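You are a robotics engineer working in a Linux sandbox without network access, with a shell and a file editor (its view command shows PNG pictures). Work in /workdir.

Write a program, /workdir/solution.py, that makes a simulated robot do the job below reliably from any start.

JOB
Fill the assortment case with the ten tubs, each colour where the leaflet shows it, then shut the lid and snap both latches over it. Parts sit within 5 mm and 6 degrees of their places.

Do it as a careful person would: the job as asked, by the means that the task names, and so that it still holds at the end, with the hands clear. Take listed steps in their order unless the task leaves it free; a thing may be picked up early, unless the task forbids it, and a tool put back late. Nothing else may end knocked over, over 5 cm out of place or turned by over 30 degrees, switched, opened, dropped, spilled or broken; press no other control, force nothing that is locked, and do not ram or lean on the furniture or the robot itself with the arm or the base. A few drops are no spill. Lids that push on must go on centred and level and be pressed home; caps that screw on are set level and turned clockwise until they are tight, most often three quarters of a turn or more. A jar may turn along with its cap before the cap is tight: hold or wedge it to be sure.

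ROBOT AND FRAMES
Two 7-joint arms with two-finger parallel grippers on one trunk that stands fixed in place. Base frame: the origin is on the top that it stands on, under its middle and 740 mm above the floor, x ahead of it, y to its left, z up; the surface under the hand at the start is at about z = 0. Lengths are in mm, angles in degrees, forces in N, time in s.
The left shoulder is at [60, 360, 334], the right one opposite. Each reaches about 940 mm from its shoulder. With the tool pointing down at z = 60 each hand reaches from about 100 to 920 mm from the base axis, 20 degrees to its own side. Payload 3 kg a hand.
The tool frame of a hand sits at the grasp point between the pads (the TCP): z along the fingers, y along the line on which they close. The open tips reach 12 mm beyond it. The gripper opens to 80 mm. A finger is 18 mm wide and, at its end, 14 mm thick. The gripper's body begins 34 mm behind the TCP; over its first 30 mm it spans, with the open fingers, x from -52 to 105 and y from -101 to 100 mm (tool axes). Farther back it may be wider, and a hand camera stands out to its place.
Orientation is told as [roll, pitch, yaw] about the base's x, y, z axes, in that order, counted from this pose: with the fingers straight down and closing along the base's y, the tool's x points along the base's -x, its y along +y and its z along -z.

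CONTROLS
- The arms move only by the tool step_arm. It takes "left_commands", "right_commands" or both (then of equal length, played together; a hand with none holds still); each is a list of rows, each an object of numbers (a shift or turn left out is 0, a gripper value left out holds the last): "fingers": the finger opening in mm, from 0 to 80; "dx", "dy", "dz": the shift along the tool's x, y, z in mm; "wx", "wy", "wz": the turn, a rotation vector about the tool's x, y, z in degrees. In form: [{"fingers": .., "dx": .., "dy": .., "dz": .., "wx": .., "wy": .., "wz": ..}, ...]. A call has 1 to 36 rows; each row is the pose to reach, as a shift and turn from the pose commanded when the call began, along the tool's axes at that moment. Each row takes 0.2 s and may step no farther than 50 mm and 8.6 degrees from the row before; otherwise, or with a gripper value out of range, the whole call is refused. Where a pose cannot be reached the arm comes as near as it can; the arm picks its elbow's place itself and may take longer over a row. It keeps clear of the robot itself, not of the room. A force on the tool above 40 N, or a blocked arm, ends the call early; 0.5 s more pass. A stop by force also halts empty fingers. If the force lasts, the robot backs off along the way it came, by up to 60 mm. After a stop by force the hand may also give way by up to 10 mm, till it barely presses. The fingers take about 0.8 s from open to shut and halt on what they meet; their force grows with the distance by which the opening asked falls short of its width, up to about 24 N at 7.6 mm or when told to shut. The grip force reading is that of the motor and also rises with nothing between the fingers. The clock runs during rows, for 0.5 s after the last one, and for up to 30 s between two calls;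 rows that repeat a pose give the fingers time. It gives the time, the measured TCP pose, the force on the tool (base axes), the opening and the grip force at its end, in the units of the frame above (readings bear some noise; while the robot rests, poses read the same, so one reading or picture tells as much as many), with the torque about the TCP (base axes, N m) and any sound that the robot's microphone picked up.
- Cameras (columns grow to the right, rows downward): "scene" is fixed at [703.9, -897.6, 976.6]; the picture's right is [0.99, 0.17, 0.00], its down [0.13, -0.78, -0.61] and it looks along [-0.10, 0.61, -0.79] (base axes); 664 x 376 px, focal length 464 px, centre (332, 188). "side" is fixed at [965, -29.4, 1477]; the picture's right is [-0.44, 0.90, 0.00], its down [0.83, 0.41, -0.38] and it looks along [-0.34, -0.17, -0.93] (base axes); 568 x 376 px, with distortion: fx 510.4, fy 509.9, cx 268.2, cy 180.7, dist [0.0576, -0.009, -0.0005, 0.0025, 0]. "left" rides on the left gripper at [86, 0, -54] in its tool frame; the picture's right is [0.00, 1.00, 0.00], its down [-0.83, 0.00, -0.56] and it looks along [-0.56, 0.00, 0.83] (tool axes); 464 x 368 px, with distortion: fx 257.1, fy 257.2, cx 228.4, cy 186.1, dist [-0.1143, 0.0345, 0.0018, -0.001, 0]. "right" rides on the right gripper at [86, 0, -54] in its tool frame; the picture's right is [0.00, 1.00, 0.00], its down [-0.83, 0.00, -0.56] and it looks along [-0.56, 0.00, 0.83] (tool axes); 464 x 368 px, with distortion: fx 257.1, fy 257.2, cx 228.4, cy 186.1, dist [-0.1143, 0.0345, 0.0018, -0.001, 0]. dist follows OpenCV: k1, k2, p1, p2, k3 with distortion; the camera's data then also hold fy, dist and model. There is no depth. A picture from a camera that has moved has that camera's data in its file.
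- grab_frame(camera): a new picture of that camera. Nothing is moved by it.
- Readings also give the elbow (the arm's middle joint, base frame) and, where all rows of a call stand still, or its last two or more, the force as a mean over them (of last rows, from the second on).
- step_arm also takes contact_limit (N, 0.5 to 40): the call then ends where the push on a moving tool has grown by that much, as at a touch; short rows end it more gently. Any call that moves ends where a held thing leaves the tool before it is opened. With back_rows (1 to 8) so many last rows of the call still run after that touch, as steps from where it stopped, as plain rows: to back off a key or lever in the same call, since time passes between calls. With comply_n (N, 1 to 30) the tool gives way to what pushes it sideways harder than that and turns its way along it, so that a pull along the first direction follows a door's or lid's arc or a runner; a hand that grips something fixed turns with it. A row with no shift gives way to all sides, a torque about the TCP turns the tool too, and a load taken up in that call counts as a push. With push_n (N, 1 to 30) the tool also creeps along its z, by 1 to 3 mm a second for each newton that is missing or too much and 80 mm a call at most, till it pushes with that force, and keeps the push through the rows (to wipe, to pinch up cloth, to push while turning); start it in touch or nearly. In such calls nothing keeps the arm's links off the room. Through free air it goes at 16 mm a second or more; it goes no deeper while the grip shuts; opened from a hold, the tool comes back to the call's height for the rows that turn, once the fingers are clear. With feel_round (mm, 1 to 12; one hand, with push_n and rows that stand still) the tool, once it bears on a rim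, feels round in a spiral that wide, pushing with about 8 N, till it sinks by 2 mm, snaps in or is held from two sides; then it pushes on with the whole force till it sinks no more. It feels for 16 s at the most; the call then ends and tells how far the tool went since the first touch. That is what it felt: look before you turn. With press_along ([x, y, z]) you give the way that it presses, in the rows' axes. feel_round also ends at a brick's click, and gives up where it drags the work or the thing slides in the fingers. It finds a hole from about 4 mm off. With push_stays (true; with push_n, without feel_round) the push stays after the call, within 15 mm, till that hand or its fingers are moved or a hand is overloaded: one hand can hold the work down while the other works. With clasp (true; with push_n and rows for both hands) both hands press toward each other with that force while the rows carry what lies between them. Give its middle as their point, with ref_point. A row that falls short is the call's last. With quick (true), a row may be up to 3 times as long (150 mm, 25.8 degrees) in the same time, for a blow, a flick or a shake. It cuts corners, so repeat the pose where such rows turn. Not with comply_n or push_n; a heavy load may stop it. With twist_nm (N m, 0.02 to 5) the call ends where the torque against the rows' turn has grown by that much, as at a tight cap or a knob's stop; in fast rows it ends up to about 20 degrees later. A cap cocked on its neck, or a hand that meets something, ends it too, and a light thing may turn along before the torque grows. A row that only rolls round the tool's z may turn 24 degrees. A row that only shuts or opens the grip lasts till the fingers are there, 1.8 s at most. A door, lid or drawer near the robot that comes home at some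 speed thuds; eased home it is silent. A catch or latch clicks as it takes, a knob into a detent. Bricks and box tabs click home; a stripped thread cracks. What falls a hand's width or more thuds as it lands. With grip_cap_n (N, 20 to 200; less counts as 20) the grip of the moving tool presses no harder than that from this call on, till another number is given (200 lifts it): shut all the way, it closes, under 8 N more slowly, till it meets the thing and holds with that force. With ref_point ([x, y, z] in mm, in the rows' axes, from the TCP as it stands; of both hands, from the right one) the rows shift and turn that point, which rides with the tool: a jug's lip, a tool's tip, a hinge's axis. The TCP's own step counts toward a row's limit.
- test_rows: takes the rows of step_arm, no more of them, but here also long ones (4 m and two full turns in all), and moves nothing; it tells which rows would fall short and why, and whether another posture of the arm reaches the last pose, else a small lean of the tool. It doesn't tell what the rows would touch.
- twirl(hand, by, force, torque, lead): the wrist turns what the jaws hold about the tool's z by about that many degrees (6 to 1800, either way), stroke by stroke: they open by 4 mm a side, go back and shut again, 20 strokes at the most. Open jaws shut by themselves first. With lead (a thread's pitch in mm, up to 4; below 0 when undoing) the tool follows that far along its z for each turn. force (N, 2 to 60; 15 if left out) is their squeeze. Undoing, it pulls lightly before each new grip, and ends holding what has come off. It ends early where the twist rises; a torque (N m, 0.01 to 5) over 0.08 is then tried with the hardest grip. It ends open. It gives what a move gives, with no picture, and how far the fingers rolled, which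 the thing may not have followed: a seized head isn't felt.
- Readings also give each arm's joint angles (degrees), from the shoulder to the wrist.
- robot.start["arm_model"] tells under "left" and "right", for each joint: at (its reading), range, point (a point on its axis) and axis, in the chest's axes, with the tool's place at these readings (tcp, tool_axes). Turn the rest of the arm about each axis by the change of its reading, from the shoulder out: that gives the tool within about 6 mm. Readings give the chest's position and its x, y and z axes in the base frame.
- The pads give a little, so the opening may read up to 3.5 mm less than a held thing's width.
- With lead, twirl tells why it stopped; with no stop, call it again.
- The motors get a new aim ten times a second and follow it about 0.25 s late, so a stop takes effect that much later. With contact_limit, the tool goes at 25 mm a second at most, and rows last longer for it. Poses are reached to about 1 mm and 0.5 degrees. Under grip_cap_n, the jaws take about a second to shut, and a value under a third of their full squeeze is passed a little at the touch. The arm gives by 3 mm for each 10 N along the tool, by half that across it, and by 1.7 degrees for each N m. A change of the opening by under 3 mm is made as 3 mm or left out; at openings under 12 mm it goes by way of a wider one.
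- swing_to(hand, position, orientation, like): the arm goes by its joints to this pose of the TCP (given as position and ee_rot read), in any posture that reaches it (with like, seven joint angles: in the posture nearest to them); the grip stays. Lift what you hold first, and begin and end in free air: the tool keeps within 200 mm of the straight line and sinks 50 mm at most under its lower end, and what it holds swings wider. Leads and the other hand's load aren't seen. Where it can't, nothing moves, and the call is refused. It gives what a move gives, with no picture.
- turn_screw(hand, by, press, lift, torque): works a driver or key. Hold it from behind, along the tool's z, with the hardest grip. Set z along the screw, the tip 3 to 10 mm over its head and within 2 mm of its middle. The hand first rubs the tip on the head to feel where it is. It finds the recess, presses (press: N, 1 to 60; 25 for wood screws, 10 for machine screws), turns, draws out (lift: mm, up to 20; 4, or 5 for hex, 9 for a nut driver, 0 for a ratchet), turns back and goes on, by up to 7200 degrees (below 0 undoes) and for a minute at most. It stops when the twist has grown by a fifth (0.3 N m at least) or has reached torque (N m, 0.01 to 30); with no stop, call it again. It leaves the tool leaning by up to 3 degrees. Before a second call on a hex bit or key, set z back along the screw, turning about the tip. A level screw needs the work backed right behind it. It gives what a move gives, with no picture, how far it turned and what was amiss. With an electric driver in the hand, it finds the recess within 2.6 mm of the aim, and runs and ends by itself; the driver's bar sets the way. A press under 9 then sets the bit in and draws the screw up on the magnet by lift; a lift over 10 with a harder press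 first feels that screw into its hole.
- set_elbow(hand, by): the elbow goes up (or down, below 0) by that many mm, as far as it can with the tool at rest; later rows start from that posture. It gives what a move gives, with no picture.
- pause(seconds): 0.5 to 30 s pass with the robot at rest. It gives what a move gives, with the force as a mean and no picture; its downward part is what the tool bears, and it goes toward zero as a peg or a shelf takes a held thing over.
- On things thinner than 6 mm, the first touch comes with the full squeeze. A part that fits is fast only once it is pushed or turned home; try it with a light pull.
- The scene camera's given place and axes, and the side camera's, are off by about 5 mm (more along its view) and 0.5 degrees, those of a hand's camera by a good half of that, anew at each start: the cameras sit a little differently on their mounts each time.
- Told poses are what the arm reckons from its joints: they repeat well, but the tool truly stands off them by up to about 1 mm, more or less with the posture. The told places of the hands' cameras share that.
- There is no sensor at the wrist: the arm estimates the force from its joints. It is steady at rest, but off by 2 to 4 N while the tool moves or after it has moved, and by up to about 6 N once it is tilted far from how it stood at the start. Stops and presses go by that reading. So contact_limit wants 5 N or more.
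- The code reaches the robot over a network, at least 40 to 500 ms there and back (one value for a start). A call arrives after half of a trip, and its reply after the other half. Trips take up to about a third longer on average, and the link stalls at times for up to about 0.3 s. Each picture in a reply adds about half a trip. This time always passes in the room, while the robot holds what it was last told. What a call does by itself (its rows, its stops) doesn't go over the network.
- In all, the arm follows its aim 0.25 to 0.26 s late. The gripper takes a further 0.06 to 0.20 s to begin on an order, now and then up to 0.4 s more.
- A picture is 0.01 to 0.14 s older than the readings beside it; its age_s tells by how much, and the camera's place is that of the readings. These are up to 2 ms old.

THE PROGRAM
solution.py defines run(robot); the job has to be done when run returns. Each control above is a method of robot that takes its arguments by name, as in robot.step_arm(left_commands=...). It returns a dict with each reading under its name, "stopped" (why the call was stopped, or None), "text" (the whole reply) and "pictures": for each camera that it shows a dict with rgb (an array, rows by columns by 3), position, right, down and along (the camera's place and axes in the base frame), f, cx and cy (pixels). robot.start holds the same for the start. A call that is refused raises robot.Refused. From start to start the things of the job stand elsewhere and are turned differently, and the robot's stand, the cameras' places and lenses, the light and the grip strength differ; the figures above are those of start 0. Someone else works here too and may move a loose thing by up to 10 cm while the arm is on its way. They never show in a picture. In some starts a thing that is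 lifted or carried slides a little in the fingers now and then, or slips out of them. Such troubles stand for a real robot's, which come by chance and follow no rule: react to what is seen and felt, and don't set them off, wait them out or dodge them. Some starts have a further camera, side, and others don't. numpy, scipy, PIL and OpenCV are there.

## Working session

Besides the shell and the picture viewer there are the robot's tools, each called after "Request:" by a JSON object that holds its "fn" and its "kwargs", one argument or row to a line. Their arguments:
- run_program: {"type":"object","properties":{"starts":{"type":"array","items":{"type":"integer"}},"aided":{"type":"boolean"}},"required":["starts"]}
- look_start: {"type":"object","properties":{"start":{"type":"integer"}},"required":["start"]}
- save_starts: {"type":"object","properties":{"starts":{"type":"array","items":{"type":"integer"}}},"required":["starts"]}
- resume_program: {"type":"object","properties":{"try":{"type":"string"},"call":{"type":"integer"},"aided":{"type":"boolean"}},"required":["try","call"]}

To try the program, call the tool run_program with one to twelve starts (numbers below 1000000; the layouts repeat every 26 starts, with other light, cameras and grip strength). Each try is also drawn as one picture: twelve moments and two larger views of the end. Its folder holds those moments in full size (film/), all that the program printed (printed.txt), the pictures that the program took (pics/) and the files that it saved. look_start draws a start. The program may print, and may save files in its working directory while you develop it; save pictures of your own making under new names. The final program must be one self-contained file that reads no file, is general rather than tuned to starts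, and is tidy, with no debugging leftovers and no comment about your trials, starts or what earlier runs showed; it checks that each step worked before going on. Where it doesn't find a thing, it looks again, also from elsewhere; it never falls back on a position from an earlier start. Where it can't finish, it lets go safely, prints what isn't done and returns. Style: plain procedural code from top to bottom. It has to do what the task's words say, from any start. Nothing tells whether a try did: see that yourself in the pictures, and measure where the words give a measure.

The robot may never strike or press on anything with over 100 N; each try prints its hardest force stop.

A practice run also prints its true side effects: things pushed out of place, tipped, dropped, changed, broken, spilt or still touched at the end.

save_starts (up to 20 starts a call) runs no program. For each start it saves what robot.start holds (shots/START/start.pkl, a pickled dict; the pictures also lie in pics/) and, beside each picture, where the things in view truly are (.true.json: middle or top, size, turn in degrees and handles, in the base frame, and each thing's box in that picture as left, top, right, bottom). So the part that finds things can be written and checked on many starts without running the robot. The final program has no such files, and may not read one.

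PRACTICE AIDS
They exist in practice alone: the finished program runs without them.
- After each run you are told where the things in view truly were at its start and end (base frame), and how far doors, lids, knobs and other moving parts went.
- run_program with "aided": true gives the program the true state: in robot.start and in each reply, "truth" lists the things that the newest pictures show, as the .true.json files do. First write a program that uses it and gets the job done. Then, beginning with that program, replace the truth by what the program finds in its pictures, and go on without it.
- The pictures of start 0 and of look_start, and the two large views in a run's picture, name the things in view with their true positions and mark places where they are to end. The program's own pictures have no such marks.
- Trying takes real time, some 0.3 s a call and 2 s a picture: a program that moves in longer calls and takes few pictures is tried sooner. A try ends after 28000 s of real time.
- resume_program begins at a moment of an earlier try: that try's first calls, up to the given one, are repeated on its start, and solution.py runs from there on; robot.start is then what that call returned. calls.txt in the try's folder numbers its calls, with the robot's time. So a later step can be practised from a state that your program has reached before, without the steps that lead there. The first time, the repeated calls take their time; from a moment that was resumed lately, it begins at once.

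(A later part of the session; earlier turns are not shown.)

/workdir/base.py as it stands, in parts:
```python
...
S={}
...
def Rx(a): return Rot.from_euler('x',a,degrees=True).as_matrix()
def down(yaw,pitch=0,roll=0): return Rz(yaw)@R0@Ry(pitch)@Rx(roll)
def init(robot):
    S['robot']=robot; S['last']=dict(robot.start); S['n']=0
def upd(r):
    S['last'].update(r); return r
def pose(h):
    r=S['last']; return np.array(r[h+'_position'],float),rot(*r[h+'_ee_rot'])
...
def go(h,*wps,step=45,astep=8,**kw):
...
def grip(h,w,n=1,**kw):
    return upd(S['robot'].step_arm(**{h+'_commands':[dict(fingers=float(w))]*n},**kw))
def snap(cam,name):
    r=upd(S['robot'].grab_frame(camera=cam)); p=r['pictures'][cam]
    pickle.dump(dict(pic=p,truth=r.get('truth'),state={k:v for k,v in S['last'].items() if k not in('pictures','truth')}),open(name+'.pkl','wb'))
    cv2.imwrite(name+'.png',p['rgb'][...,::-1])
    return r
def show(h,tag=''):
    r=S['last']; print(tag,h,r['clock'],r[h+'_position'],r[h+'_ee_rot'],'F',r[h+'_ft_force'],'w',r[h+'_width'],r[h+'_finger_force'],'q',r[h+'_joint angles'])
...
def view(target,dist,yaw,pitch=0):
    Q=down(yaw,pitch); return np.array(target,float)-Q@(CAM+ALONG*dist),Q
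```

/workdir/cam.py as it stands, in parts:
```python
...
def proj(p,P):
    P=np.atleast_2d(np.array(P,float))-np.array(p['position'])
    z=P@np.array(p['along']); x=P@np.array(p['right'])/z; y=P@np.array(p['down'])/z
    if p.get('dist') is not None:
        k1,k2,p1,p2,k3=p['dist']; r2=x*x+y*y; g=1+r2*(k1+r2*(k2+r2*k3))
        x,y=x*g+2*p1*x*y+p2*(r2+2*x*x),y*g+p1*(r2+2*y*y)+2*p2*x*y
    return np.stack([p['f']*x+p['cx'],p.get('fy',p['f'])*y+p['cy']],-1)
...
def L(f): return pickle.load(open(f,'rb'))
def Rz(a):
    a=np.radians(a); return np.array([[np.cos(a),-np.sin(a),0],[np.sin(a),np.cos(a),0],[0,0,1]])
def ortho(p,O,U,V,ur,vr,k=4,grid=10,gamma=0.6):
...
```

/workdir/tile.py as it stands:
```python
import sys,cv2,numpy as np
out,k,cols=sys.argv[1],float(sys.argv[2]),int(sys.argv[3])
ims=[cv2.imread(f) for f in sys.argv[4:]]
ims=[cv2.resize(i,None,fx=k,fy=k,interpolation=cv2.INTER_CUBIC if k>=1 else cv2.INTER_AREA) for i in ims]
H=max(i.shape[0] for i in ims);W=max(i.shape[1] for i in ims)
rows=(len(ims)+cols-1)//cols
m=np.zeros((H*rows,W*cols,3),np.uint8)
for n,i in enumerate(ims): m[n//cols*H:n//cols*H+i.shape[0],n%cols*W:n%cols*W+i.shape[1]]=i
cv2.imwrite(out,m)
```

View /workdir/v/t1.png

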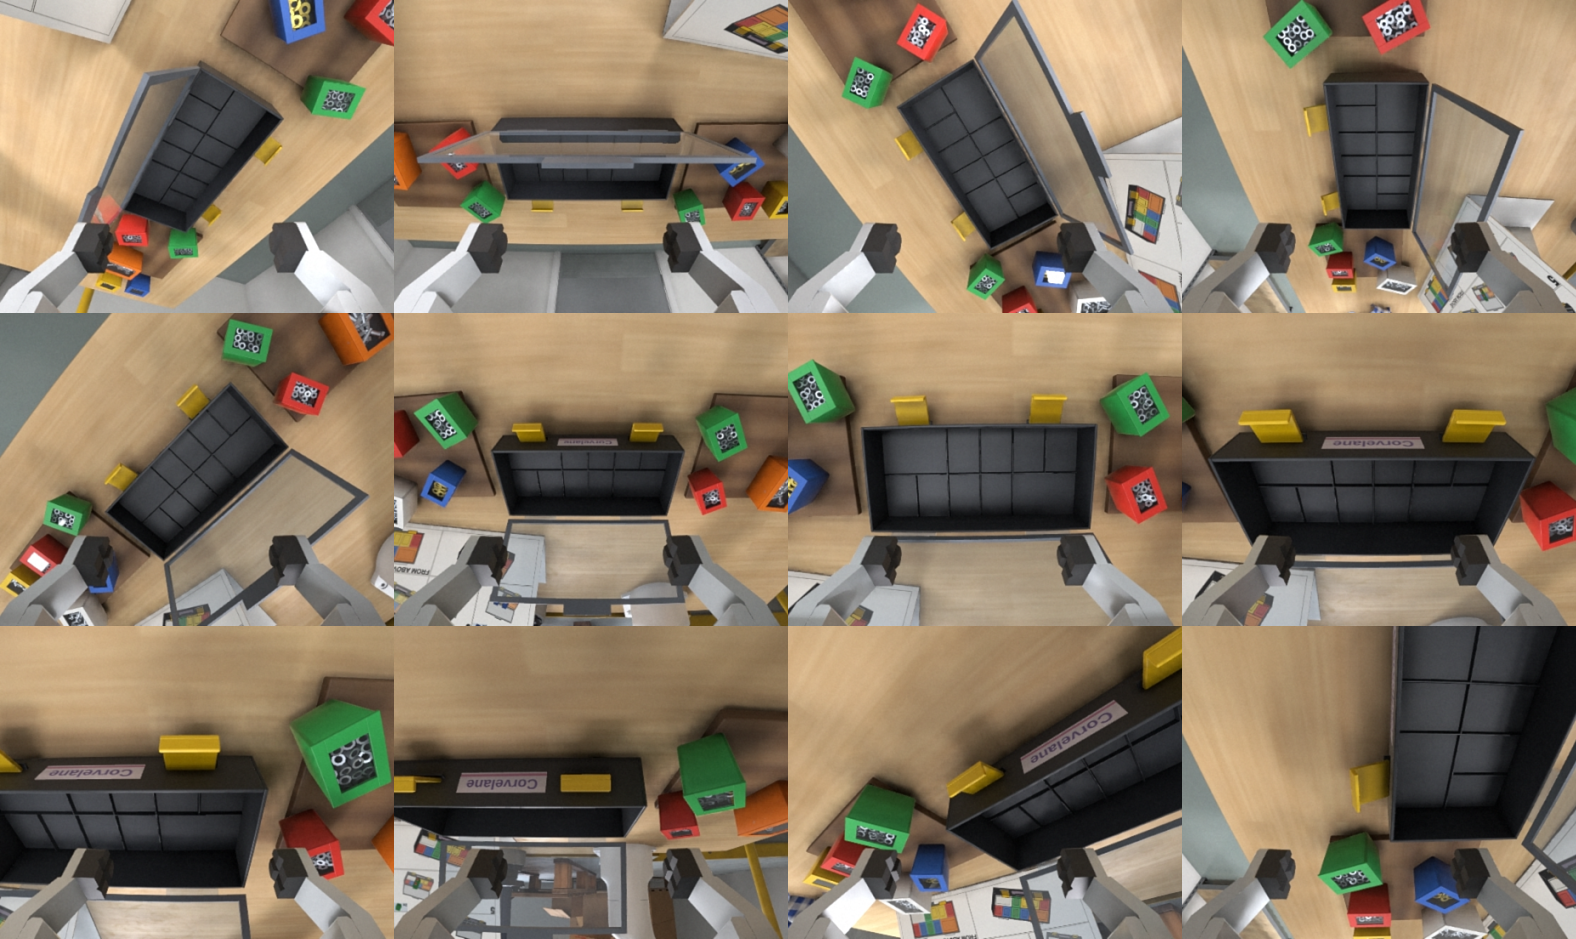

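View /workdir/v/t2.png

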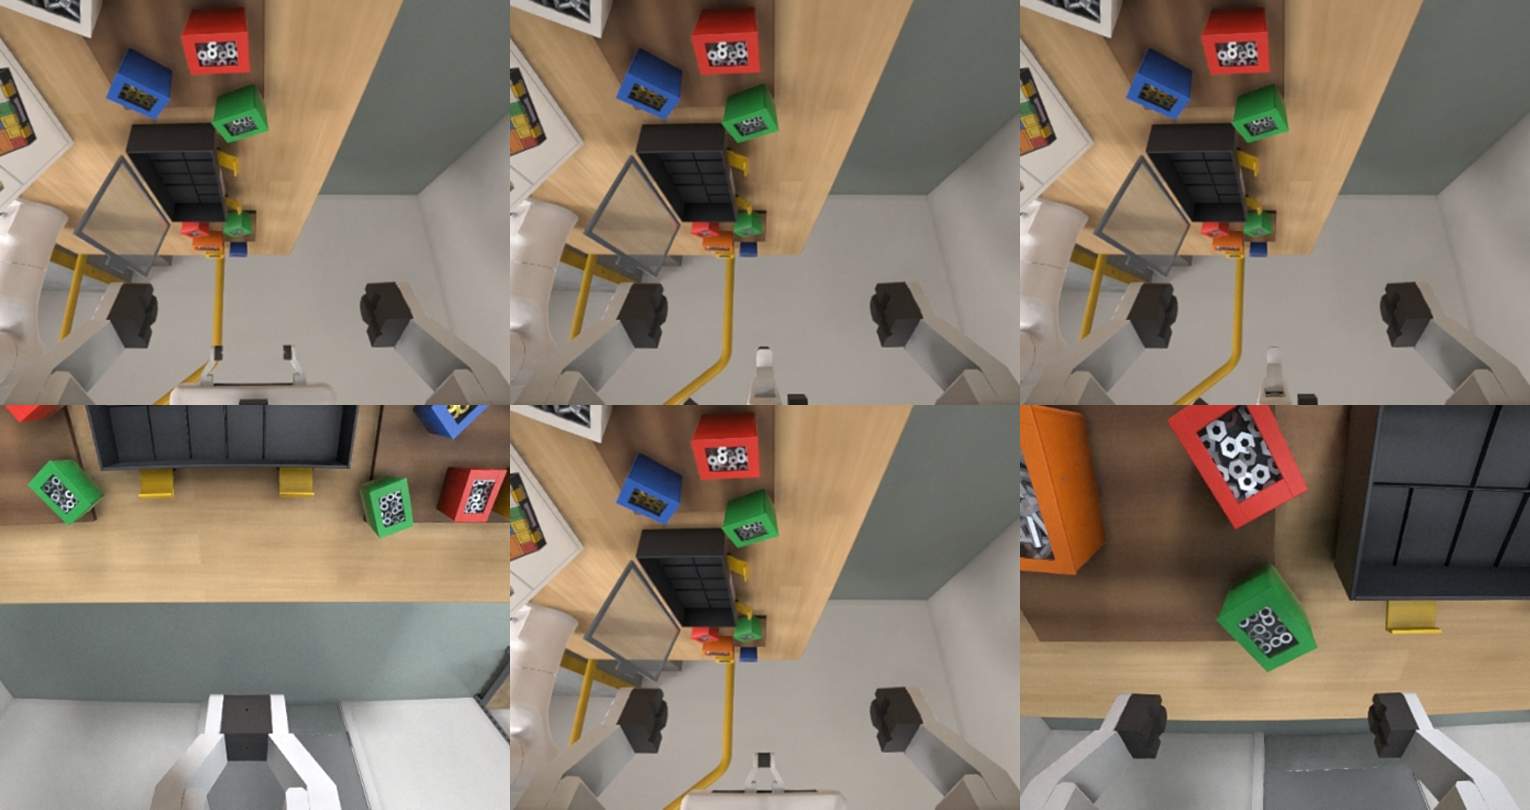

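```bash
cd /workdir; cat > fit0.py <<'EOF'
from cam import *
from scipy.spatial.transform import Rotation as Rot
from scipy.optimize import least_squares
from scipy.ndimage import map_coordinates, gaussian_filter1d
def adj(p,e):
    C=np.stack([p['right'],p['down'],p['along']],1); q=dict(p)
    q['position']=p['position']+C@e[:3]; C=C@Rot.from_rotvec(e[3:],degrees=True).as_matrix()
    q['right'],q['down'],q['along']=C.T; return q
def frustum(a0,b0,a1,b1,z0,z1):
    s=np.array([[-1,-1],[1,-1],[1,1],[-1,1]])
    return np.vstack([np.c_[s*[a0,b0],[z0]*4],np.c_[s*[a1,b1],[z1]*4]])
F=[(0,3,2,1),(4,5,6,7),(0,1,5,4),(1,2,6,5),(2,3,7,6),(3,0,4,7)]
def sil(V,eye):
    vis=[np.cross(V[f[1]]-V[f[0]],V[f[2]]-V[f[0]])@(eye-V[f[0]])>0 for f in F]
    E={(f[i],f[(i+1)%4]) for f,v in zip(F,vis) if v for i in range(4)}
    return [e for e in E if e[::-1] not in E],vis
def search(im,uv,n,r,fn):
    t=np.arange(-r-2,r+2.01,0.25); P=uv[:,None]+n[:,None]*t[None,:,None]
    pr=cv2.remap(im,P[...,0].astype(np.float32),P[...,1].astype(np.float32),cv2.INTER_CUBIC)
    g=fn(gaussian_filter1d(pr,3,axis=1,order=1)*4); g[:,:8]=0; g[:,-8:]=0
    i=g.argmax(1); k=np.arange(len(i)); a,b,c=g[k,i-1],g[k,i],g[k,np.minimum(i+1,len(t)-1)]
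    return t[i]+0.125*(a-c)/np.minimum(a-2*b+c,-1e-6),b
def run(ps,model,x,free,fn,rs=(6,3,2,2),thr=8,out=None):
    x=np.array(x,float)
    for r in rs:
        obs=[]
        for p in ps:
            q=adj(p,x[:6]); V,E=model(x,q['position']); im=p['rgb'].astype(np.float32)
            I=[];J=[];T=[]
            for i,j in E:
                m=int(np.linalg.norm(V[i]-V[j])/3); t=(np.arange(m)+.5)/m; t=t[1:-1]
                I+=[i]*len(t);J+=[j]*len(t);T+=list(t)
            I,J,T=np.array(I),np.array(J),np.array(T)[:,None]
            P=V[I]*(1-T)+V[J]*T; uv=proj(q,P); d=proj(q,P+(V[J]-V[I])*1e-3)-uv; d/=np.linalg.norm(d,axis=1)[:,None]
            n=np.c_[-d[:,1],d[:,0]]
            o,g=search(im,uv,n,r,fn)
            ok=(g>thr)&(uv[:,0]>5)&(uv[:,0]<458)&(uv[:,1]>5)&(uv[:,1]<362)&((uv[:,1]<255)|(abs(uv[:,0]-232)<85))
            obs.append((p,I[ok],J[ok],T[ok],(uv+n*o[:,None])[ok],n[ok]))
        def res(y):
            z=x.copy(); z[free]=y; V=model(z,np.zeros(3))[0]
            return np.concatenate([((proj(adj(p,z[:6]),V[I]*(1-T)+V[J]*T)-uv)*n).sum(1) for p,I,J,T,uv,n in obs if len(I)])
        s=least_squares(res,x[free],loss='cauchy',f_scale=r/6); x[free]=s.x
    print(np.round(x,2),'med',np.median(abs(s.fun)),len(s.fun))
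    if out:
        ims=[]
        for p,I,J,T,uv,n in obs:
            im=cv2.resize(p['rgb'][...,::-1],None,fx=2,fy=2); V=model(x,np.zeros(3))[0]
            if len(I):
              for u in proj(adj(p,x[:6]),V[I]*(1-T)+V[J]*T): cv2.circle(im,tuple(np.round(u*2+.5).astype(int)),1,(255,0,255),-1)
            ims.append(im)
        cv2.imwrite(out,np.vstack([np.hstack(ims[:2]),np.hstack(ims[2:4])]))
    return x
if __name__=='__main__':
    np.set_printoptions(suppress=True,linewidth=200)
    D='runs/005_start21/'; ps=[L(D+f'c{i}.pkl')['pic'] for i in range(12)]
    def model(x,eye):
        V=frustum(x[9],x[10],x[9],x[10],x[11],x[12])@Rz(x[8]).T+[x[6],x[7],0]
        return V,sil(V,eye)[0]
    x=run(ps,model,[0]*6+[487,-175,90,126.5,59.5,0,51],list(range(13)),lambda g:g.mean(2))
    for pair in ((3,5),(0,4),(3,6),(0,3,5)):
        y=x.copy(); y[:6]=0; run([ps[i] for i in pair],model,y,list(range(9)),lambda g:g.mean(2))
    e=x[:6]; np.save('v/e21.npy',x)
    def lid(y,eye):
        a=np.radians(y[11]); B=np.array([[1,0,0],[0,-np.cos(a),np.sin(a)],[0,-np.sin(a),-np.cos(a)]]).T
        V=frustum(y[6],(y[8]-y[7])/2,y[6],(y[8]-y[7])/2,y[9],y[10])+[0,(y[8]+y[7])/2,0]
        V=(V@B.T+[0,61.5,53])@Rz(x[8]).T+[x[6],x[7],0]
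        return V,sil(V,eye)[0]
    run(ps[:9],lid,list(e)+[126.5,2,121,-1.5,1.5,108],list(range(6,12)),lambda g:g.mean(2))
    def tub(y,eye):
        V=frustum(*y[9:15])@Rz(y[8]).T+[y[6],y[7],0]
        return V,sil(V,eye)[0]
    def win(y,eye):
        V=frustum(y[9],y[10],y[9],y[10],0,y[11])@Rz(y[8]).T+[y[6],y[7],0]
        return V,[(4,5),(5,6),(6,7),(7,4)]
    ts=[L(D+f't{i}.pkl')['pic'] for i in range(8)]
    mag=lambda g:np.linalg.norm(g,axis=2)
    y=run(ts[:4],tub,list(e)+[480,-480,173,38,25,40.5,27.5,12,56],list(range(6,15)),mag,rs=(3,2,2))
    run(ts[:4],win,list(y[:9])+[32,19,56],list(range(6,12)),lambda g:g[...,0]-g[...,2],rs=(3,2,2))
    y=run(ts[4:],tub,list(e)+[567,-350,-56,18,25,20,27.5,12,56],list(range(6,15)),mag,rs=(3,2,2),out='v/t1.png')
    run(ts[4:],win,list(y[:9])+[11,19,56],list(range(6,12)),lambda g:g[...,1]-g[...,0],rs=(3,2,2))
    O=np.array([x[6],x[7],0]);R=Rz(x[8]);Z=np.array([0,0,1.])
    a=ortho(adj(ps[6],e),O+51*Z,R[:,0],R[:,1],(-140,140),(-90,70),k=5)
    b=ortho(adj(ps[6],e),O+3*Z,R[:,0],R[:,1],(-140,140),(-70,70),k=5)
    cv2.imwrite('v/t2.png',np.vstack([a,b]))
EOF
python3 fit0.py
```

```text
[   0.3    -4.03    0.22   -0.04    0.1     0.25  487.3  -174.87   89.98  124.79   57.57   -3.79   47.66] med 0.33156846855541744 2287
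[-178.16  109.98   77.11    0.32   41.52  -61.26  490.2  -177.43  163.87  124.79   57.57   -3.79   47.66] med 0.23465613937202023 453
[   7.03   -0.9    -2.85    0.5    -1.17    3.08  488.11 -173.7    86.95  124.79   57.57   -3.79   47.66] med 0.18477755061095458 511
[   1.77   -3.23    0.16    0.1    -0.01    0.95  486.97 -175.67   89.21  124.79   57.57   -3.79   47.66] med 0.15330065813627497 452
[-117.7    31.08   23.68    0.03   21.92  -32.04  488.   -176.51  128.93  124.79   57.57   -3.79   47.66] med 0.2055028734175784 678
[  0.3   -4.03   0.22  -0.04   0.1    0.25 127.38   0.38 117.65   2.26   2.65 108.33] med 0.2432544453189083 935
[   0.3    -4.03    0.22   -0.04    0.1     0.25  481.   -481.2   172.96   37.61   24.05   39.52   26.82    7.97   53.26] med 0.3615089981790928 412
[   0.3    -4.03    0.22   -0.04    0.1     0.25  481.11 -481.02  172.62   32.21   17.22   52.29] med 0.5029830481927915 224
[   0.3    -4.03    0.22   -0.04    0.1     0.25  567.28 -351.44  -56.09   16.83   22.56   19.35   27.79    6.54   53.09] med 0.830608110819072 277
[   0.3    -4.03    0.22   -0.04    0.1     0.25  567.31 -351.24  -56.27   11.82   17.37   52.18] med 0.5213061660659273 112
```

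View /workdir/v/t2.png

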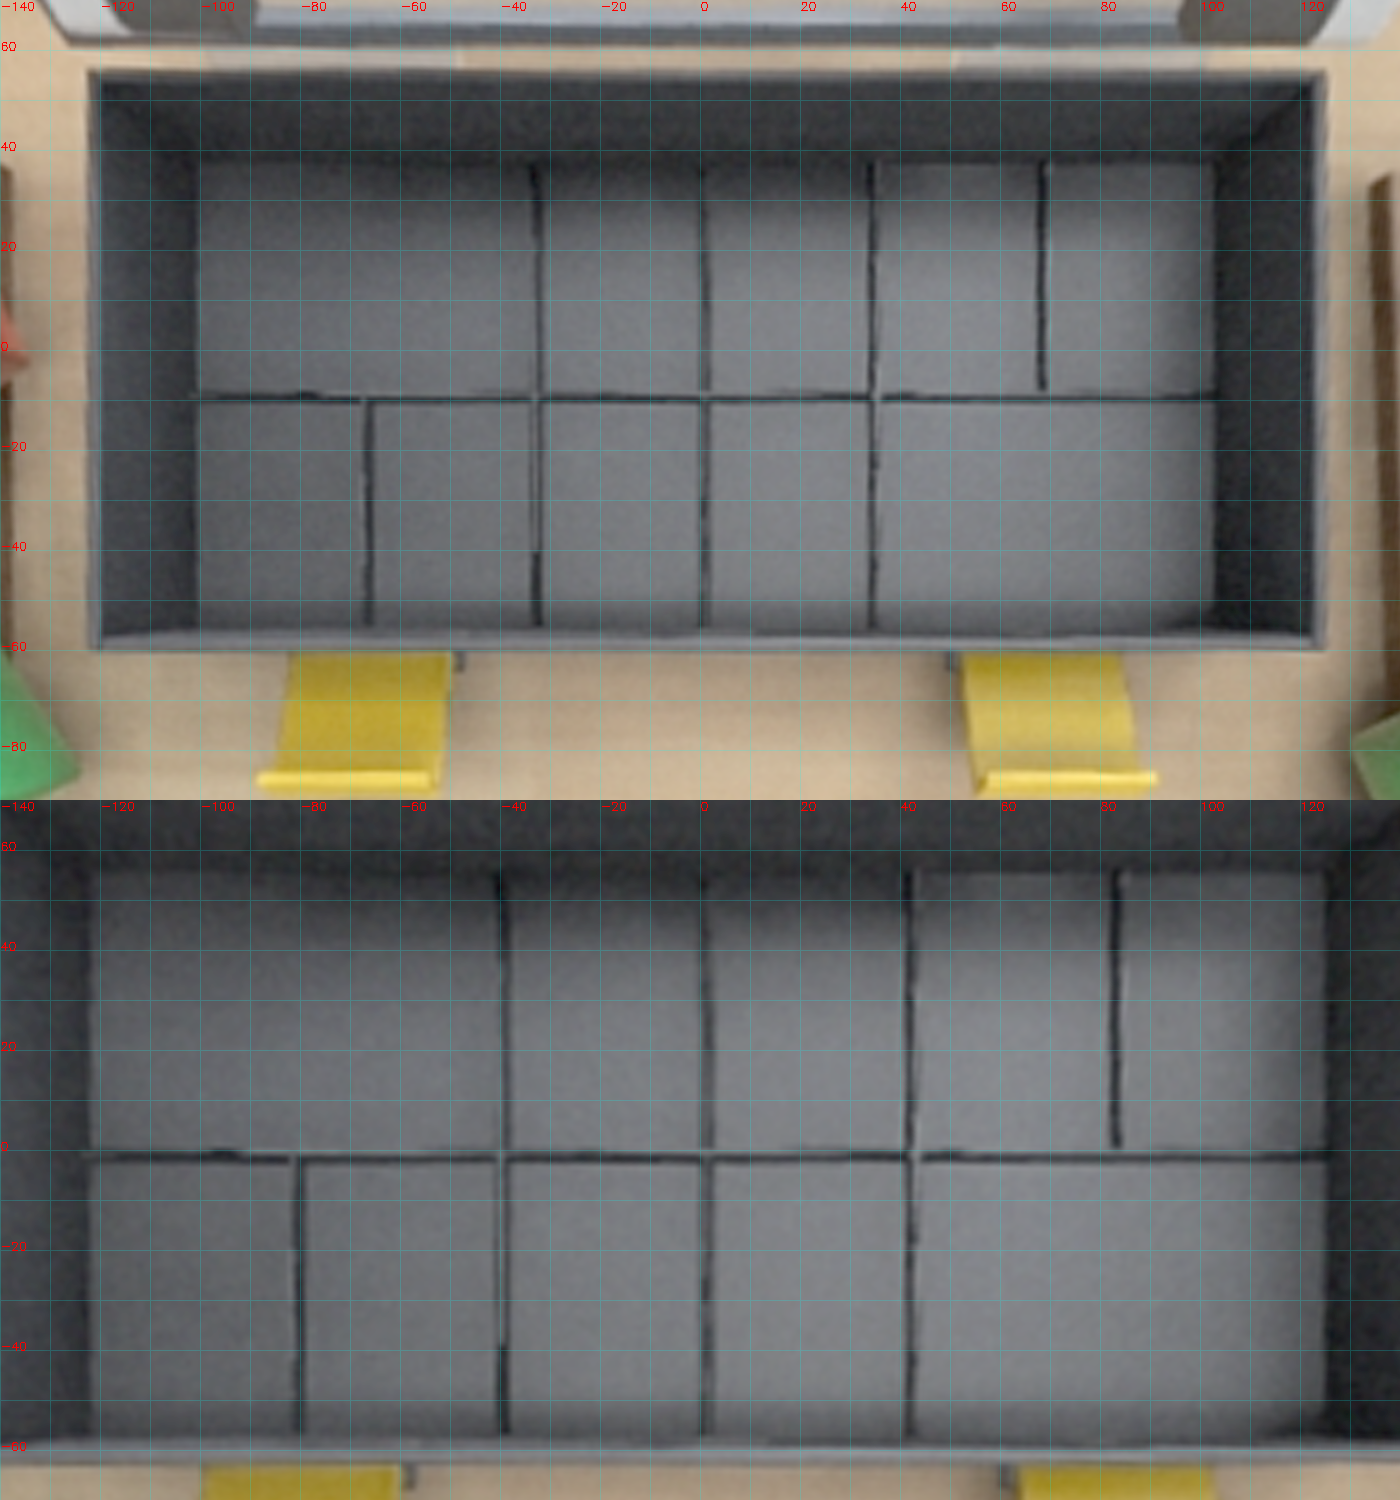

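```bash
cd /workdir; cat > fit1.py <<'EOF'
from fit0 import *
np.set_printoptions(suppress=True,linewidth=200)
D='runs/005_start21/'
for gam in (1,2.2):
    def LL(n):
        p=L(D+n+'.pkl')['pic']; p['rgb']=((p['rgb']/255.)**gam*255).astype(np.float32); return p
    ps=[LL(f'c{i}') for i in range(12)]
    def model(x,eye):
        V=frustum(x[9],x[10],x[9],x[10],x[11],x[12])@Rz(x[8]).T+[x[6],x[7],0]
        return V,sil(V,eye)[0]
    x=run(ps,model,[0]*6+[487,-175,90,126.5,59.5,0,51],[0,1,2,3,4,5,6,7,8,9,10,12],lambda g:g.mean(2),thr=4)
    e=x[:6]
    def lid(y,eye):
        a=np.radians(y[11]); B=np.array([[1,0,0],[0,-np.cos(a),np.sin(a)],[0,-np.sin(a),-np.cos(a)]]).T
        V=frustum(y[6],(y[8]-y[7])/2,y[6],(y[8]-y[7])/2,y[9],y[10])+[0,(y[8]+y[7])/2,0]
        V=(V@B.T+[0,61.5,53])@Rz(x[8]).T+[x[6],x[7],0]
        return V,sil(V,eye)[0]
    run(ps[:9],lid,list(e)+[126.5,2,121,-1.5,1.5,108],list(range(6,12)),lambda g:g.mean(2),thr=4)
    def tub(y,eye):
        V=frustum(*y[9:15])@Rz(y[8]).T+[y[6],y[7],0]
        return V,sil(V,eye)[0]
    def win(y,eye):
        V=frustum(y[9],y[10],y[9],y[10],0,y[11])@Rz(y[8]).T+[y[6],y[7],0]
        return V,[(4,5),(5,6),(6,7),(7,4)]
    ts=[LL(f't{i}') for i in range(8)]
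    mag=lambda g:np.linalg.norm(g,axis=2)
    y=run(ts[:4],tub,list(e)+[480,-480,173,38,25,40.5,27.5,12,56],list(range(6,13)),mag,rs=(3,2,2),thr=4)
    run(ts[:4],win,list(y[:9])+[32,19,56],list(range(6,12)),lambda g:g[...,0]-g[...,2],rs=(3,2,2),thr=4)
    y=run(ts[4:],tub,list(e)+[567,-350,-56,18,25,20,27.5,12,56],list(range(6,13)),mag,rs=(3,2,2),thr=4)
    run(ts[4:],win,list(y[:9])+[11,19,56],list(range(6,12)),lambda g:g[...,1]-g[...,0],rs=(3,2,2),thr=4)
ps=[adj(L(D+f'c{i}.pkl')['pic'],e) for i in range(12)]
O=np.array([x[6],x[7],0]);R=Rz(x[8]);Z=np.array([0,0,1.])
ims=[ortho(ps[i],O+R[:,0]*xx,R[:,1],Z,(-100,-50),(10,60),k=8) for i,xx in ((11,-57),(11,57),(10,93),(3,-93))]
ims2=[ortho(ps[i],O+R[:,1]*yy,R[:,0],Z,(-100,-50),(10,60),k=8) for i,yy in ((9,-90),(8,-90),(9,-60),(8,-86))]
cv2.imwrite('v/t2.png',np.vstack([np.hstack(ims),np.hstack(ims2)]))
np.save('v/e21.npy',x)
EOF
python3 fit1.py;  python3 tile.py v/t1.png 0.85 4 runs/005_start21/t{0,1,2,3,4,5,6,7}.png
```

```text
[   1.26   -4.37   -2.03   -0.27    0.15    0.26  487.53 -175.94   90.01  125.18   58.93    0.     48.94] med 0.3202236387796764 2506
[  1.26  -4.37  -2.03  -0.27   0.15   0.26 127.21   1.8  118.97   1.26   2.28 109.07] med 0.25262318535104517 998
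[   1.26   -4.37   -2.03   -0.27    0.15    0.26  479.82 -480.45  172.89   38.18   25.32   38.97   26.9    12.     56.  ] med 0.34505489170607595 397
[   1.26   -4.37   -2.03   -0.27    0.15    0.26  480.31 -480.22  172.77   32.46   17.44   53.33] med 0.1780879844473494 224
[   1.26   -4.37   -2.03   -0.27    0.15    0.26  566.74 -350.44  -56.37   18.39   24.01   18.55   26.54   12.     56.  ] med 0.6895075115371209 292
[   1.26   -4.37   -2.03   -0.27    0.15    0.26  567.4  -350.17  -56.27   11.98   17.46   52.84] med 0.18092276907149557 112
[   1.43   -3.32   -2.16   -0.17    0.15    0.15  487.63 -175.16   90.15  125.98   59.27    0.     49.97] med 0.258173738147168 2178
[  1.43  -3.32  -2.16  -0.17   0.15   0.15 127.03   2.37 120.39   1.36   2.56 108.81] med 0.18151718426075197 982
[   1.43   -3.32   -2.16   -0.17    0.15    0.15  480.07 -480.5   173.03   37.92   24.33   39.52   26.74   12.     56.  ] med 0.2841728995631249 374
[   1.43   -3.32   -2.16   -0.17    0.15    0.15  480.12 -480.05  172.93   32.61   17.65   54.76] med 0.1257189685552284 224
[   1.43   -3.32   -2.16   -0.17    0.15    0.15  566.95 -350.11  -56.19   17.52   23.95   19.18   26.83   12.     56.  ] med 0.29215000245433925 248
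[   1.43   -3.32   -2.16   -0.17    0.15    0.15  567.1  -350.05  -56.24   12.11   17.64   54.52] med 0.22320166983493964 120
```

View /workdir/v/t2.png

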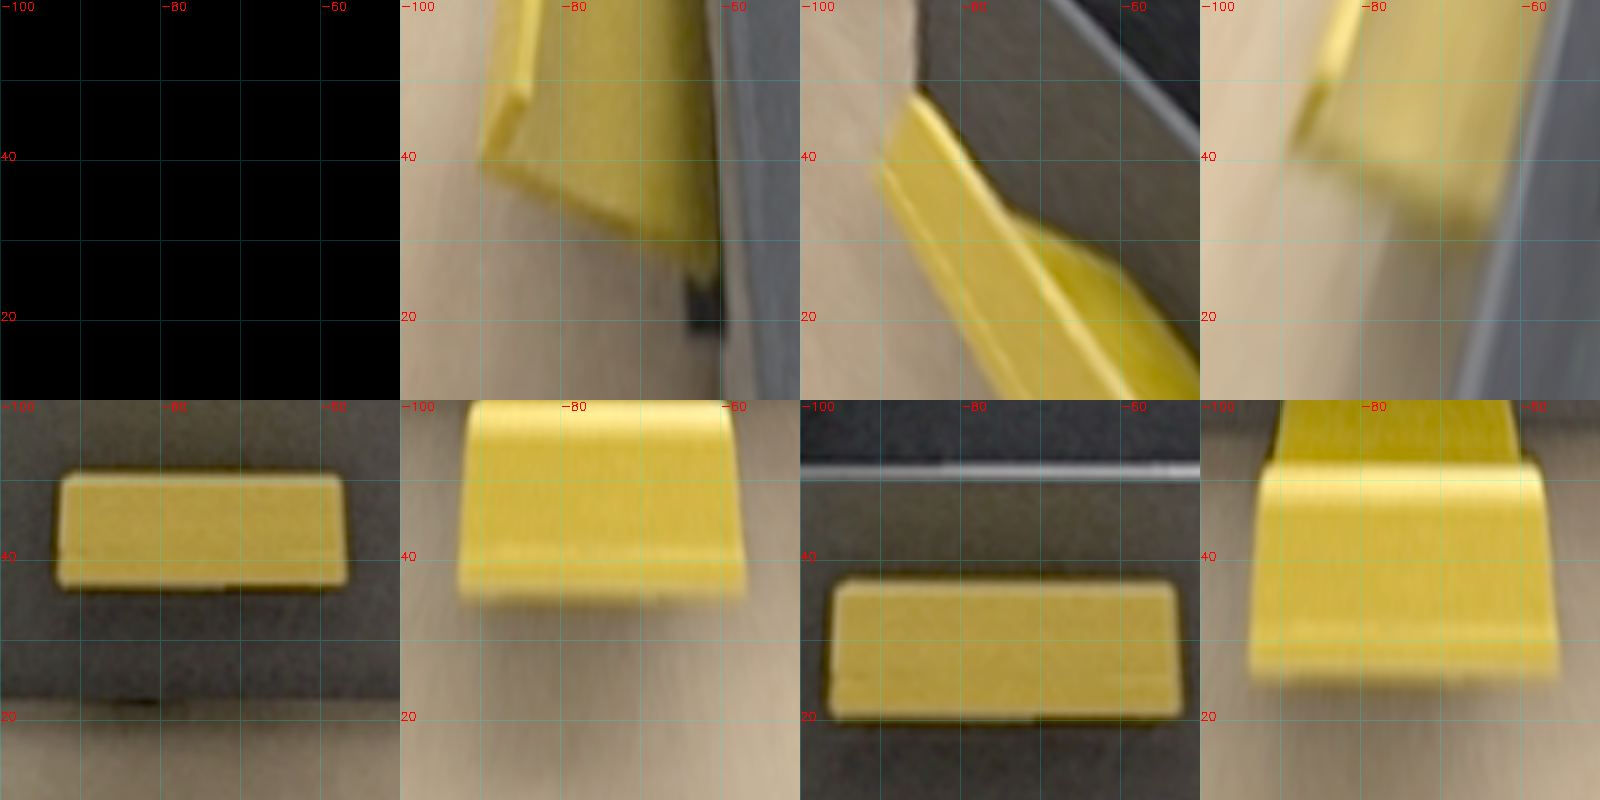

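```bash
cd /workdir; cat > e1.py <<'EOF'
def tubs(r): return [t for t in r['truth'] if t['name'].endswith('tub')]
def near(col,xy):
    return min([t for t in tubs(S['last']) if col in t['name']],key=lambda t:np.hypot(t['centre'][0]-xy[0],t['centre'][1]-xy[1]))
def rep(col,xy):
    t=near(col,xy); c=[t for t in S['last']['truth'] if t['name']=='assortment case'][0]
    print('   ',col,t['centre'],t['yaw'],t['tilt'],t['foot_top_z'],'want',np.round(xy[:2],1),'case',c['centre'],c['yaw'])
def run(robot):
    init(robot)
    h='right'
    go('left',([600,150,240],down(-90,-56)))
    go(h,([600,-150,230],down(0))); snap('left','h0')
    go(h,([600,-150,230],down(90))); snap('left','h1')
    go('left',([560,400,350],down(0)))
    O=np.array([487.3,-175,0]); C=Rz(90)
    T={(t['name'][:-4],t['centre'][1]>-175):t for t in tubs(robot.start)}
    jobs=[('orange',0,-82,1),('white',1,82,-1),('red',0,-102.5,-1),('red',1,102.5,1),('yellow',0,-61.5,-1),('yellow',1,-20.5,-1),('blue',0,-20.5,1),('blue',1,61.5,1),('green',0,20.5,1),('green',1,20.5,-1)]
    for n,(col,side,x,row) in enumerate(jobs):
        t=T[col,bool(side)]; big=t['size'][0]>60
        yaw=t['yaw']+(0 if big else 90); yaw=(yaw+20)%180-20
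        p=np.array([*t['centre'][:2],t['foot_top_z'][1]+1.])
        cur=pose(h)[0]
        go(h,([cur[0],cur[1],250],pose(h)[1]),([p[0],p[1],250],down(yaw),78 if big else 60),(p+[0,0,50],down(yaw)))
        go(h,(p,down(yaw)),step=20); grip(h,0); show(h,col+' grip')
        go(h,(p+[0,0,20],down(yaw)),step=10); go(h,([p[0],p[1],250],down(yaw))); upd(robot.pause(seconds=1)); show(h,'held'); snap(h,f'held{n}')
        if col=='orange':
            r=28; Q=C@Rx(r)@down(0); piv=np.array([x,6,11]); q=O+C@(piv+Rx(r)@[0,24.3,45])
            up=C@Rx(r)@[0,0,1]*0+C@[0,0,1]
        elif col=='white':
            r=5; Q=C@Rx(r)@down(0); q=O+C@(np.array([x,-27,20])+Rx(r)@[0,0,45]); up=np.array([0,0,1])
        else:
            Q=C@down(90); q=O+C@[x,28*row,64 if abs(x)>100 else 61]; up=np.array([0,0,1])
        go(h,([q[0],q[1],250],down(90 if big else 180)),([q[0],q[1],200],Q),(q+up*60,Q)); snap(h,f'above{n}')
        go(h,(q,Q),step=10,contact_limit=10); show(h,'down'); snap('scene',f'sc{n}')
        grip(h,72 if big else 52,3); snap(h,f'rel{n}')
        go(h,(q+up*30,Q),step=15);go(h,(q+up*120,Q)); snap(h,f'after{n}'); snap('scene',f'sd{n}'); rep(col,O+C@[x,28*row,0])
    go(h,view([490,-175,50],260,180,20)); snap(h,'full')
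EOF
cat base.py e1.py > solution.py
```

```text
(no output)
```

Request:
{"fn": "run_program", "kwargs": {
  "starts": [21],
  "aided": true
}}

```text
start 21: the program ran to its end; ended at 246 s after 178 calls; force stops 0; side effects: none; picture: runs/006_start21/film.png
truly, at the start (base frame, mm): assortment case middle [490.0, -175.0, 26.0], turned 90.0 degrees; red tub middle [467.0, -361.0, 34.0], turned 118.0 degrees; yellow tub middle [485.0, -601.0, 22.0], turned -100.0 degrees; yellow tub middle [565.0, 170.0, 34.0], turned 92.0 degrees; green tub middle [567.0, -350.0, 34.0], turned -56.0 degrees; white tub middle [441.0, 160.0, 34.0], turned -27.0 degrees; orange tub middle [480.0, -480.0, 34.0], turned 173.0 degrees; blue tub middle [558.0, -589.0, 22.0], turned -94.0 degrees; green tub middle [585.0, 3.0, 34.0], turned 114.0 degrees; blue tub middle [481.0, 50.0, 34.0], turned 51.0 degrees; red tub middle [568.0, 98.0, 34.0], turned 92.0 degrees; right case latch middle [565.0, -100.0, 35.0], turned to 65.0 degrees (shut 0.0, open 65.0); right tub board middle [520.0, 96.0, 6.0], turned 92.0 degrees; case lid middle [406.0, -175.0, 113.0], turned to 108.0 degrees (shut 0.0, open 108.0); left tub board middle [520.0, -450.0, 6.0], turned 90.0 degrees; left case latch middle [565.0, -250.0, 35.0], turned to 65.0 degrees (shut 0.0, open 65.0)
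truly, at the end (base frame, mm): assortment case middle [488.0, -189.0, 26.0], turned 88.0 degrees; red tub middle [512.0, -293.0, 56.0], turned -92.0 degrees; yellow tub middle [485.0, -601.0, 22.0], turned -100.0 degrees; yellow tub middle [513.0, -212.0, 28.0], turned -92.0 degrees; green tub middle [447.0, -197.0, 35.0], turned 180.0 degrees; white tub middle [516.0, -107.0, 28.0], turned -92.0 degrees; orange tub middle [453.0, -271.0, 28.0], turned -92.0 degrees; blue tub middle [558.0, -589.0, 22.0], turned -94.0 degrees; green tub middle [514.0, -172.0, 57.0], turned -92.0 degrees; blue tub middle [458.0, -128.0, 27.0], turned 88.0 degrees; red tub middle [462.0, -84.0, 28.0], turned -92.0 degrees; case lid middle [404.0, -186.0, 113.0], turned to 108.0 degrees (shut 0.0, open 108.0); right case latch middle [566.0, -117.0, 35.0], turned to 65.0 degrees (shut 0.0, open 65.0); left case latch middle [560.0, -267.0, 35.0], turned to 65.0 degrees (shut 0.0, open 65.0); right tub board middle [520.0, 96.0, 6.0], turned 92.0 degrees; left tub board middle [520.0, -450.0, 6.0], turned 90.0 degrees
truly, parts that move: right case latch turns from 0 (shut) to 65 (open) degrees: 65 at the start, 65 to 65 on the way, 65 at the end; case lid turns from 0 (shut) to 108 (open) degrees: 108 at the start, 108 to 108 on the way, 108 at the end; left case latch turns from 0 (shut) to 65 (open) degrees: 65 at the start, 65 to 65 on the way, 65 at the end
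 -83.5, 110.0, -208.7]
held right 167.0 [533.0, -371.7, 246.6] [-0.1, 0.0, -101.3] F [0.3, 0.2, 0.1] w 0.0 20.5 q [98.6, -98.5, -70.8, 131.8, -83.4, 110.0, -208.6]
down right 173.6 [459.8, -195.5, 62.0] [0.1, -0.3, 179.8] F [4.0, -0.9, 2.5] w 0.0 20.3 q [114.7, -75.2, -102.7, 141.6, -90.2, 70.7, -105.1]
    blue [481.0, 50.0, 34.0] 51.0 0 [12.0, 56.0] want [ 459.3 -195.5] case [488.0, -189.0, 26.0] 88.0
blue grip right 184.3 [481.3, 49.6, 57.4] [-0.2, 0.1, 140.9] F [0.9, -0.8, -1.1] w 39.0 25.7 q [161.6, -68.5, -111.5, 112.3, -76.6, 62.9, -54.3]
held right 188.3 [480.8, 50.3, 249.9] [0.0, 0.0, 141.3] F [0.4, -0.3, -1.7] w 39.0 26.6 q [153.7, -57.9, -91.7, 111.3, -60.1, 77.5, -60.1]
STOP stopped in row 4 (right hand): the force on the tool changed by as much as was asked; the commanded pose now lies on the row's line, as far along as the tool got
down right 193.0 [459.3, -113.0, 95.4] [0.1, 0.1, 180.0] F [-0.3, -0.9, -0.6] w 39.0 26.1 q [128.4, -70.1, -99.6, 136.2, -82.6, 69.3, -98.5]
    blue [458.0, -134.0, 27.0] 90.0 80 [4.0, 51.0] want [ 459.3 -113.5] case [488.0, -189.0, 26.0] 88.0
green grip right 205.3 [566.8, -348.9, 60.8] [-0.1, -0.2, 34.0] F [-0.5, 1.1, 10.1] w 39.4 26.0 q [111.3, -56.0, -113.7, 129.0, -73.6, 52.2, 13.3]
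held right 209.2 [566.8, -350.6, 250.3] [0.0, -0.2, 33.9] F [-0.5, -0.5, -2.2] w 39.4 25.4 q [94.4, -48.3, -84.8, 128.7, -52.9, 68.5, 4.0]
STOP stopped in row 3 (right hand): the force on the tool changed by as much as was asked; the commanded pose now lies on the row's line, as far along as the tool got
down right 216.5 [459.1, -155.0, 99.2] [0.0, 0.0, -179.7] F [-0.3, 0.0, 0.7] w 39.4 25.6 q [120.4, -70.0, -98.3, 140.0, -82.9, 69.5, -102.6]
    green [447.0, -197.0, 35.0] 180.0 95 [6.0, 65.0] want [ 459.3 -154.5] case [488.0, -189.0, 26.0] 88.0
green grip right 229.2 [584.4, 2.5, 57.5] [0.3, 0.1, 23.9] F [0.7, -0.9, -1.2] w 39.0 25.9 q [162.6, -64.1, -119.3, 101.5, -66.3, 58.7, 46.5]
held right 233.2 [584.0, 3.5, 249.9] [0.0, -0.1, 24.2] F [-0.1, -1.8, -2.5] w 39.0 25.7 q [154.9, -51.0, -102.9, 100.6, -52.4, 73.3, 41.1]
STOP stopped in row 4 (right hand): the force on the tool changed by as much as was asked; the commanded pose now lies on the row's line, as far along as the tool got
down right 240.8 [516.2, -154.5, 95.5] [0.1, 0.0, -179.9] F [-0.4, -0.4, 0.4] w 39.0 26.0 q [124.4, -75.9, -98.7, 130.3, -84.7, 74.5, -107.2]
    green [514.0, -172.0, 57.0] -92.0 45 [27.0, 86.0] want [ 515.3 -154.5] case [488.0, -189.0, 26.0] 88.0
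```

```bash
cd /workdir; D=runs/006_start21; cut -c1-230 $D/printed.txt | head -36; python3 tile.py v/t1.png 0.85 4 $D/{h0,h1,held0,above0,rel0,after0,held1,rel1,held2,above2,after2,full}.png
```

```text
orange grip right 21.4 [479.6, -479.5, 55.9] [0.2, 0.2, -7.0] F [0.0, -0.2, -0.5] w 54.6 26.0 q [-27.9, 17.1, 9.9, 148.1, -10.1, 15.5, -1.6]
held right 25.6 [480.1, -480.6, 250.2] [0.2, -0.1, -6.9] F [0.2, 0.3, -2.9] w 54.6 26.3 q [-29.0, -12.7, 12.9, 145.6, 4.2, 46.7, -12.3]
down right 33.3 [480.3, -256.5, 62.0] [28.1, -0.3, 90.0] F [0.5, -0.9, -1.8] w 54.6 25.4 q [-4.8, 24.6, 16.2, 129.4, -1.2, 54.5, -77.5]
    orange [458.0, -255.0, 28.0] -90.0 0 [6.0, 50.0] want [ 459.3 -257. ] case [490.0, -175.0, 26.0] 90.0
white grip right 44.3 [441.2, 159.9, 57.0] [0.1, -0.1, 153.2] F [-0.4, -1.5, -0.4] w 54.2 25.8 q [28.9, 43.5, 26.4, 103.3, -28.4, 39.9, -81.9]
held right 48.6 [440.0, 160.9, 249.7] [-0.1, 0.1, 153.2] F [-0.3, -0.3, -2.7] w 54.2 25.4 q [22.3, 25.2, 35.8, 102.0, -17.1, 58.1, -88.6]
down right 54.8 [518.0, -94.1, 66.0] [4.7, 0.1, 90.2] F [-0.3, -1.7, 0.5] w 54.2 26.1 q [10.1, 26.9, 18.5, 127.6, -11.9, 31.5, -52.8]
    white [514.0, -93.0, 28.0] -90.0 0 [6.0, 50.0] want [515.3 -93. ] case [490.0, -175.0, 26.0] 90.0
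red grip right 65.0 [468.6, -361.1, 56.8] [0.2, 0.0, 27.6] F [3.4, -0.9, 3.7] w 39.0 25.9 q [-12.3, 14.3, 9.8, 153.2, -10.1, 13.1, -20.5]
held right 69.2 [466.1, -360.2, 249.8] [-0.2, -0.2, 28.1] F [-0.2, -0.6, -2.0] w 39.0 26.1 q [-13.1, -18.4, 13.3, 151.3, 5.6, 46.6, -32.4]
STOP stopped in row 4 (right hand): the force on the tool changed by as much as was asked; the commanded pose now lies on the row's line, as far along as the tool got
down right 76.8 [516.0, -278.0, 95.2] [0.0, 0.1, -179.9] F [0.3, 0.1, -1.1] w 39.0 26.6 q [8.5, 12.7, 1.6, 144.5, -1.1, 22.7, -169.1]
    red [512.0, -279.0, 56.0] -91.0 43 [21.0, 91.0] want [ 515.3 -277.5] case [488.0, -176.0, 26.0] 89.0
red grip right 89.5 [567.9, 97.3, 55.9] [0.0, 0.0, 2.1] F [0.6, -1.0, -1.0] w 39.4 25.7 q [36.8, 45.2, 5.9, 94.0, -6.4, 41.1, 43.7]
held right 93.6 [568.9, 98.0, 250.1] [0.0, 0.0, 2.1] F [0.9, -0.4, -1.7] w 39.4 25.6 q [35.7, 28.3, 7.6, 91.3, -4.1, 60.8, 42.3]
down right 103.0 [460.1, -72.3, 65.2] [-0.1, -0.5, 179.5] F [3.1, 0.4, 0.9] w 39.4 25.8 q [16.7, 21.9, 16.7, 137.4, -15.3, 22.6, -133.0]
    red [459.0, -73.0, 28.0] -92.0 0 [6.0, 50.0] want [459.3 -72.5] case [487.0, -176.0, 26.0] 89.0
yellow grip right 115.0 [471.3, -339.4, 250.4] [0.1, -0.1, -94.0] F [0.7, -0.2, -0.9] w 0.0 18.7 q [94.6, -98.7, -69.5, 142.4, -79.0, 109.4, -208.8]
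held right 118.1 [471.3, -339.4, 250.4] [0.1, -0.1, -94.0] F [0.7, -0.2, -0.8] w 0.0 18.7 q [94.6, -98.7, -69.5, 142.4, -79.0, 109.4, -208.8]
down right 125.0 [515.7, -237.0, 60.8] [0.0, -0.3, -180.0] F [0.2, -0.7, -1.2] w 0.0 19.2 q [112.4, -78.9, -102.3, 134.4, -90.2, 73.6, -114.4]
    yellow [485.0, -601.0, 22.0] -100.0 0 [0.0, 44.0] want [ 515.3 -236.5] case [488.0, -188.0, 26.0] 88.0
yellow grip right 140.8 [564.5, 170.4, 57.5] [0.1, -0.1, 2.0] F [0.1, -1.1, -1.0] w 39.0 25.8 q [65.7, 56.9, -26.1, 77.7, 28.1, 51.6, 30.5]
held right 144.8 [565.4, 169.9, 250.9] [0.2, 0.2, 2.0] F [-0.2, -0.1, -3.0] w 39.0 25.4 q [68.1, 41.9, -31.4, 74.7, 22.1, 69.4, 33.5]
down right 154.0 [514.9, -195.2, 61.7] [0.1, 0.1, -180.0] F [-0.1, -0.7, -1.5] w 39.0 25.8 q [43.4, 22.0, -20.3, 139.1, 20.5, 21.3, -174.8]
    yellow [513.0, -199.0, 31.0] -93.0 10 [5.0, 56.0] want [ 515.3 -195.5] case [488.0, -188.0, 26.0] 88.0
blue grip right 163.8 [534.3, -372.3, 246.9] [-0.1, 0.0, -101.3] F [0.4, 0.2, 0.2] w 0.0 20.1 q [98.8, -98.5, -70.8, 131.5, -83.5, 110.0, -208.7]
held right 167.0 [533.0, -371.7, 246.6] [-0.1, 0.0, -101.3] F [0.3, 0.2, 0.1] w 0.0 20.5 q [98.6, -98.5, -70.8, 131.8, -83.4, 110.0, -208.6]
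down right 173.6 [459.8, -195.5, 62.0] [0.1, -0.3, 179.8] F [4.0, -0.9, 2.5] w 0.0 20.3 q [114.7, -75.2, -102.7, 141.6, -90.2, 70.7, -105.1]
    blue [481.0, 50.0, 34.0] 51.0 0 [12.0, 56.0] want [ 459.3 -195.5] case [488.0, -189.0, 26.0] 88.0
blue grip right 184.3 [481.3, 49.6, 57.4] [-0.2, 0.1, 140.9] F [0.9, -0.8, -1.1] w 39.0 25.7 q [161.6, -68.5, -111.5, 112.3, -76.6, 62.9, -54.3]
held right 188.3 [480.8, 50.3, 249.9] [0.0, 0.0, 141.3] F [0.4, -0.3, -1.7] w 39.0 26.6 q [153.7, -57.9, -91.7, 111.3, -60.1, 77.5, -60.1]
STOP stopped in row 4 (right hand): the force on the tool changed by as much as was asked; the commanded pose now lies on the row's line, as far along as the tool got
down right 193.0 [459.3, -113.0, 95.4] [0.1, 0.1, 180.0] F [-0.3, -0.9, -0.6] w 39.0 26.1 q [128.4, -70.1, -99.6, 136.2, -82.6, 69.3, -98.5]
    blue [458.0, -134.0, 27.0] 90.0 80 [4.0, 51.0] want [ 459.3 -113.5] case [488.0, -189.0, 26.0] 88.0
green grip right 205.3 [566.8, -348.9, 60.8] [-0.1, -0.2, 34.0] F [-0.5, 1.1, 10.1] w 39.4 26.0 q [111.3, -56.0, -113.7, 129.0, -73.6, 52.2, 13.3]
held right 209.2 [566.8, -350.6, 250.3] [0.0, -0.2, 33.9] F [-0.5, -0.5, -2.2] w 39.4 25.4 q [94.4, -48.3, -84.8, 128.7, -52.9, 68.5, 4.0]
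```

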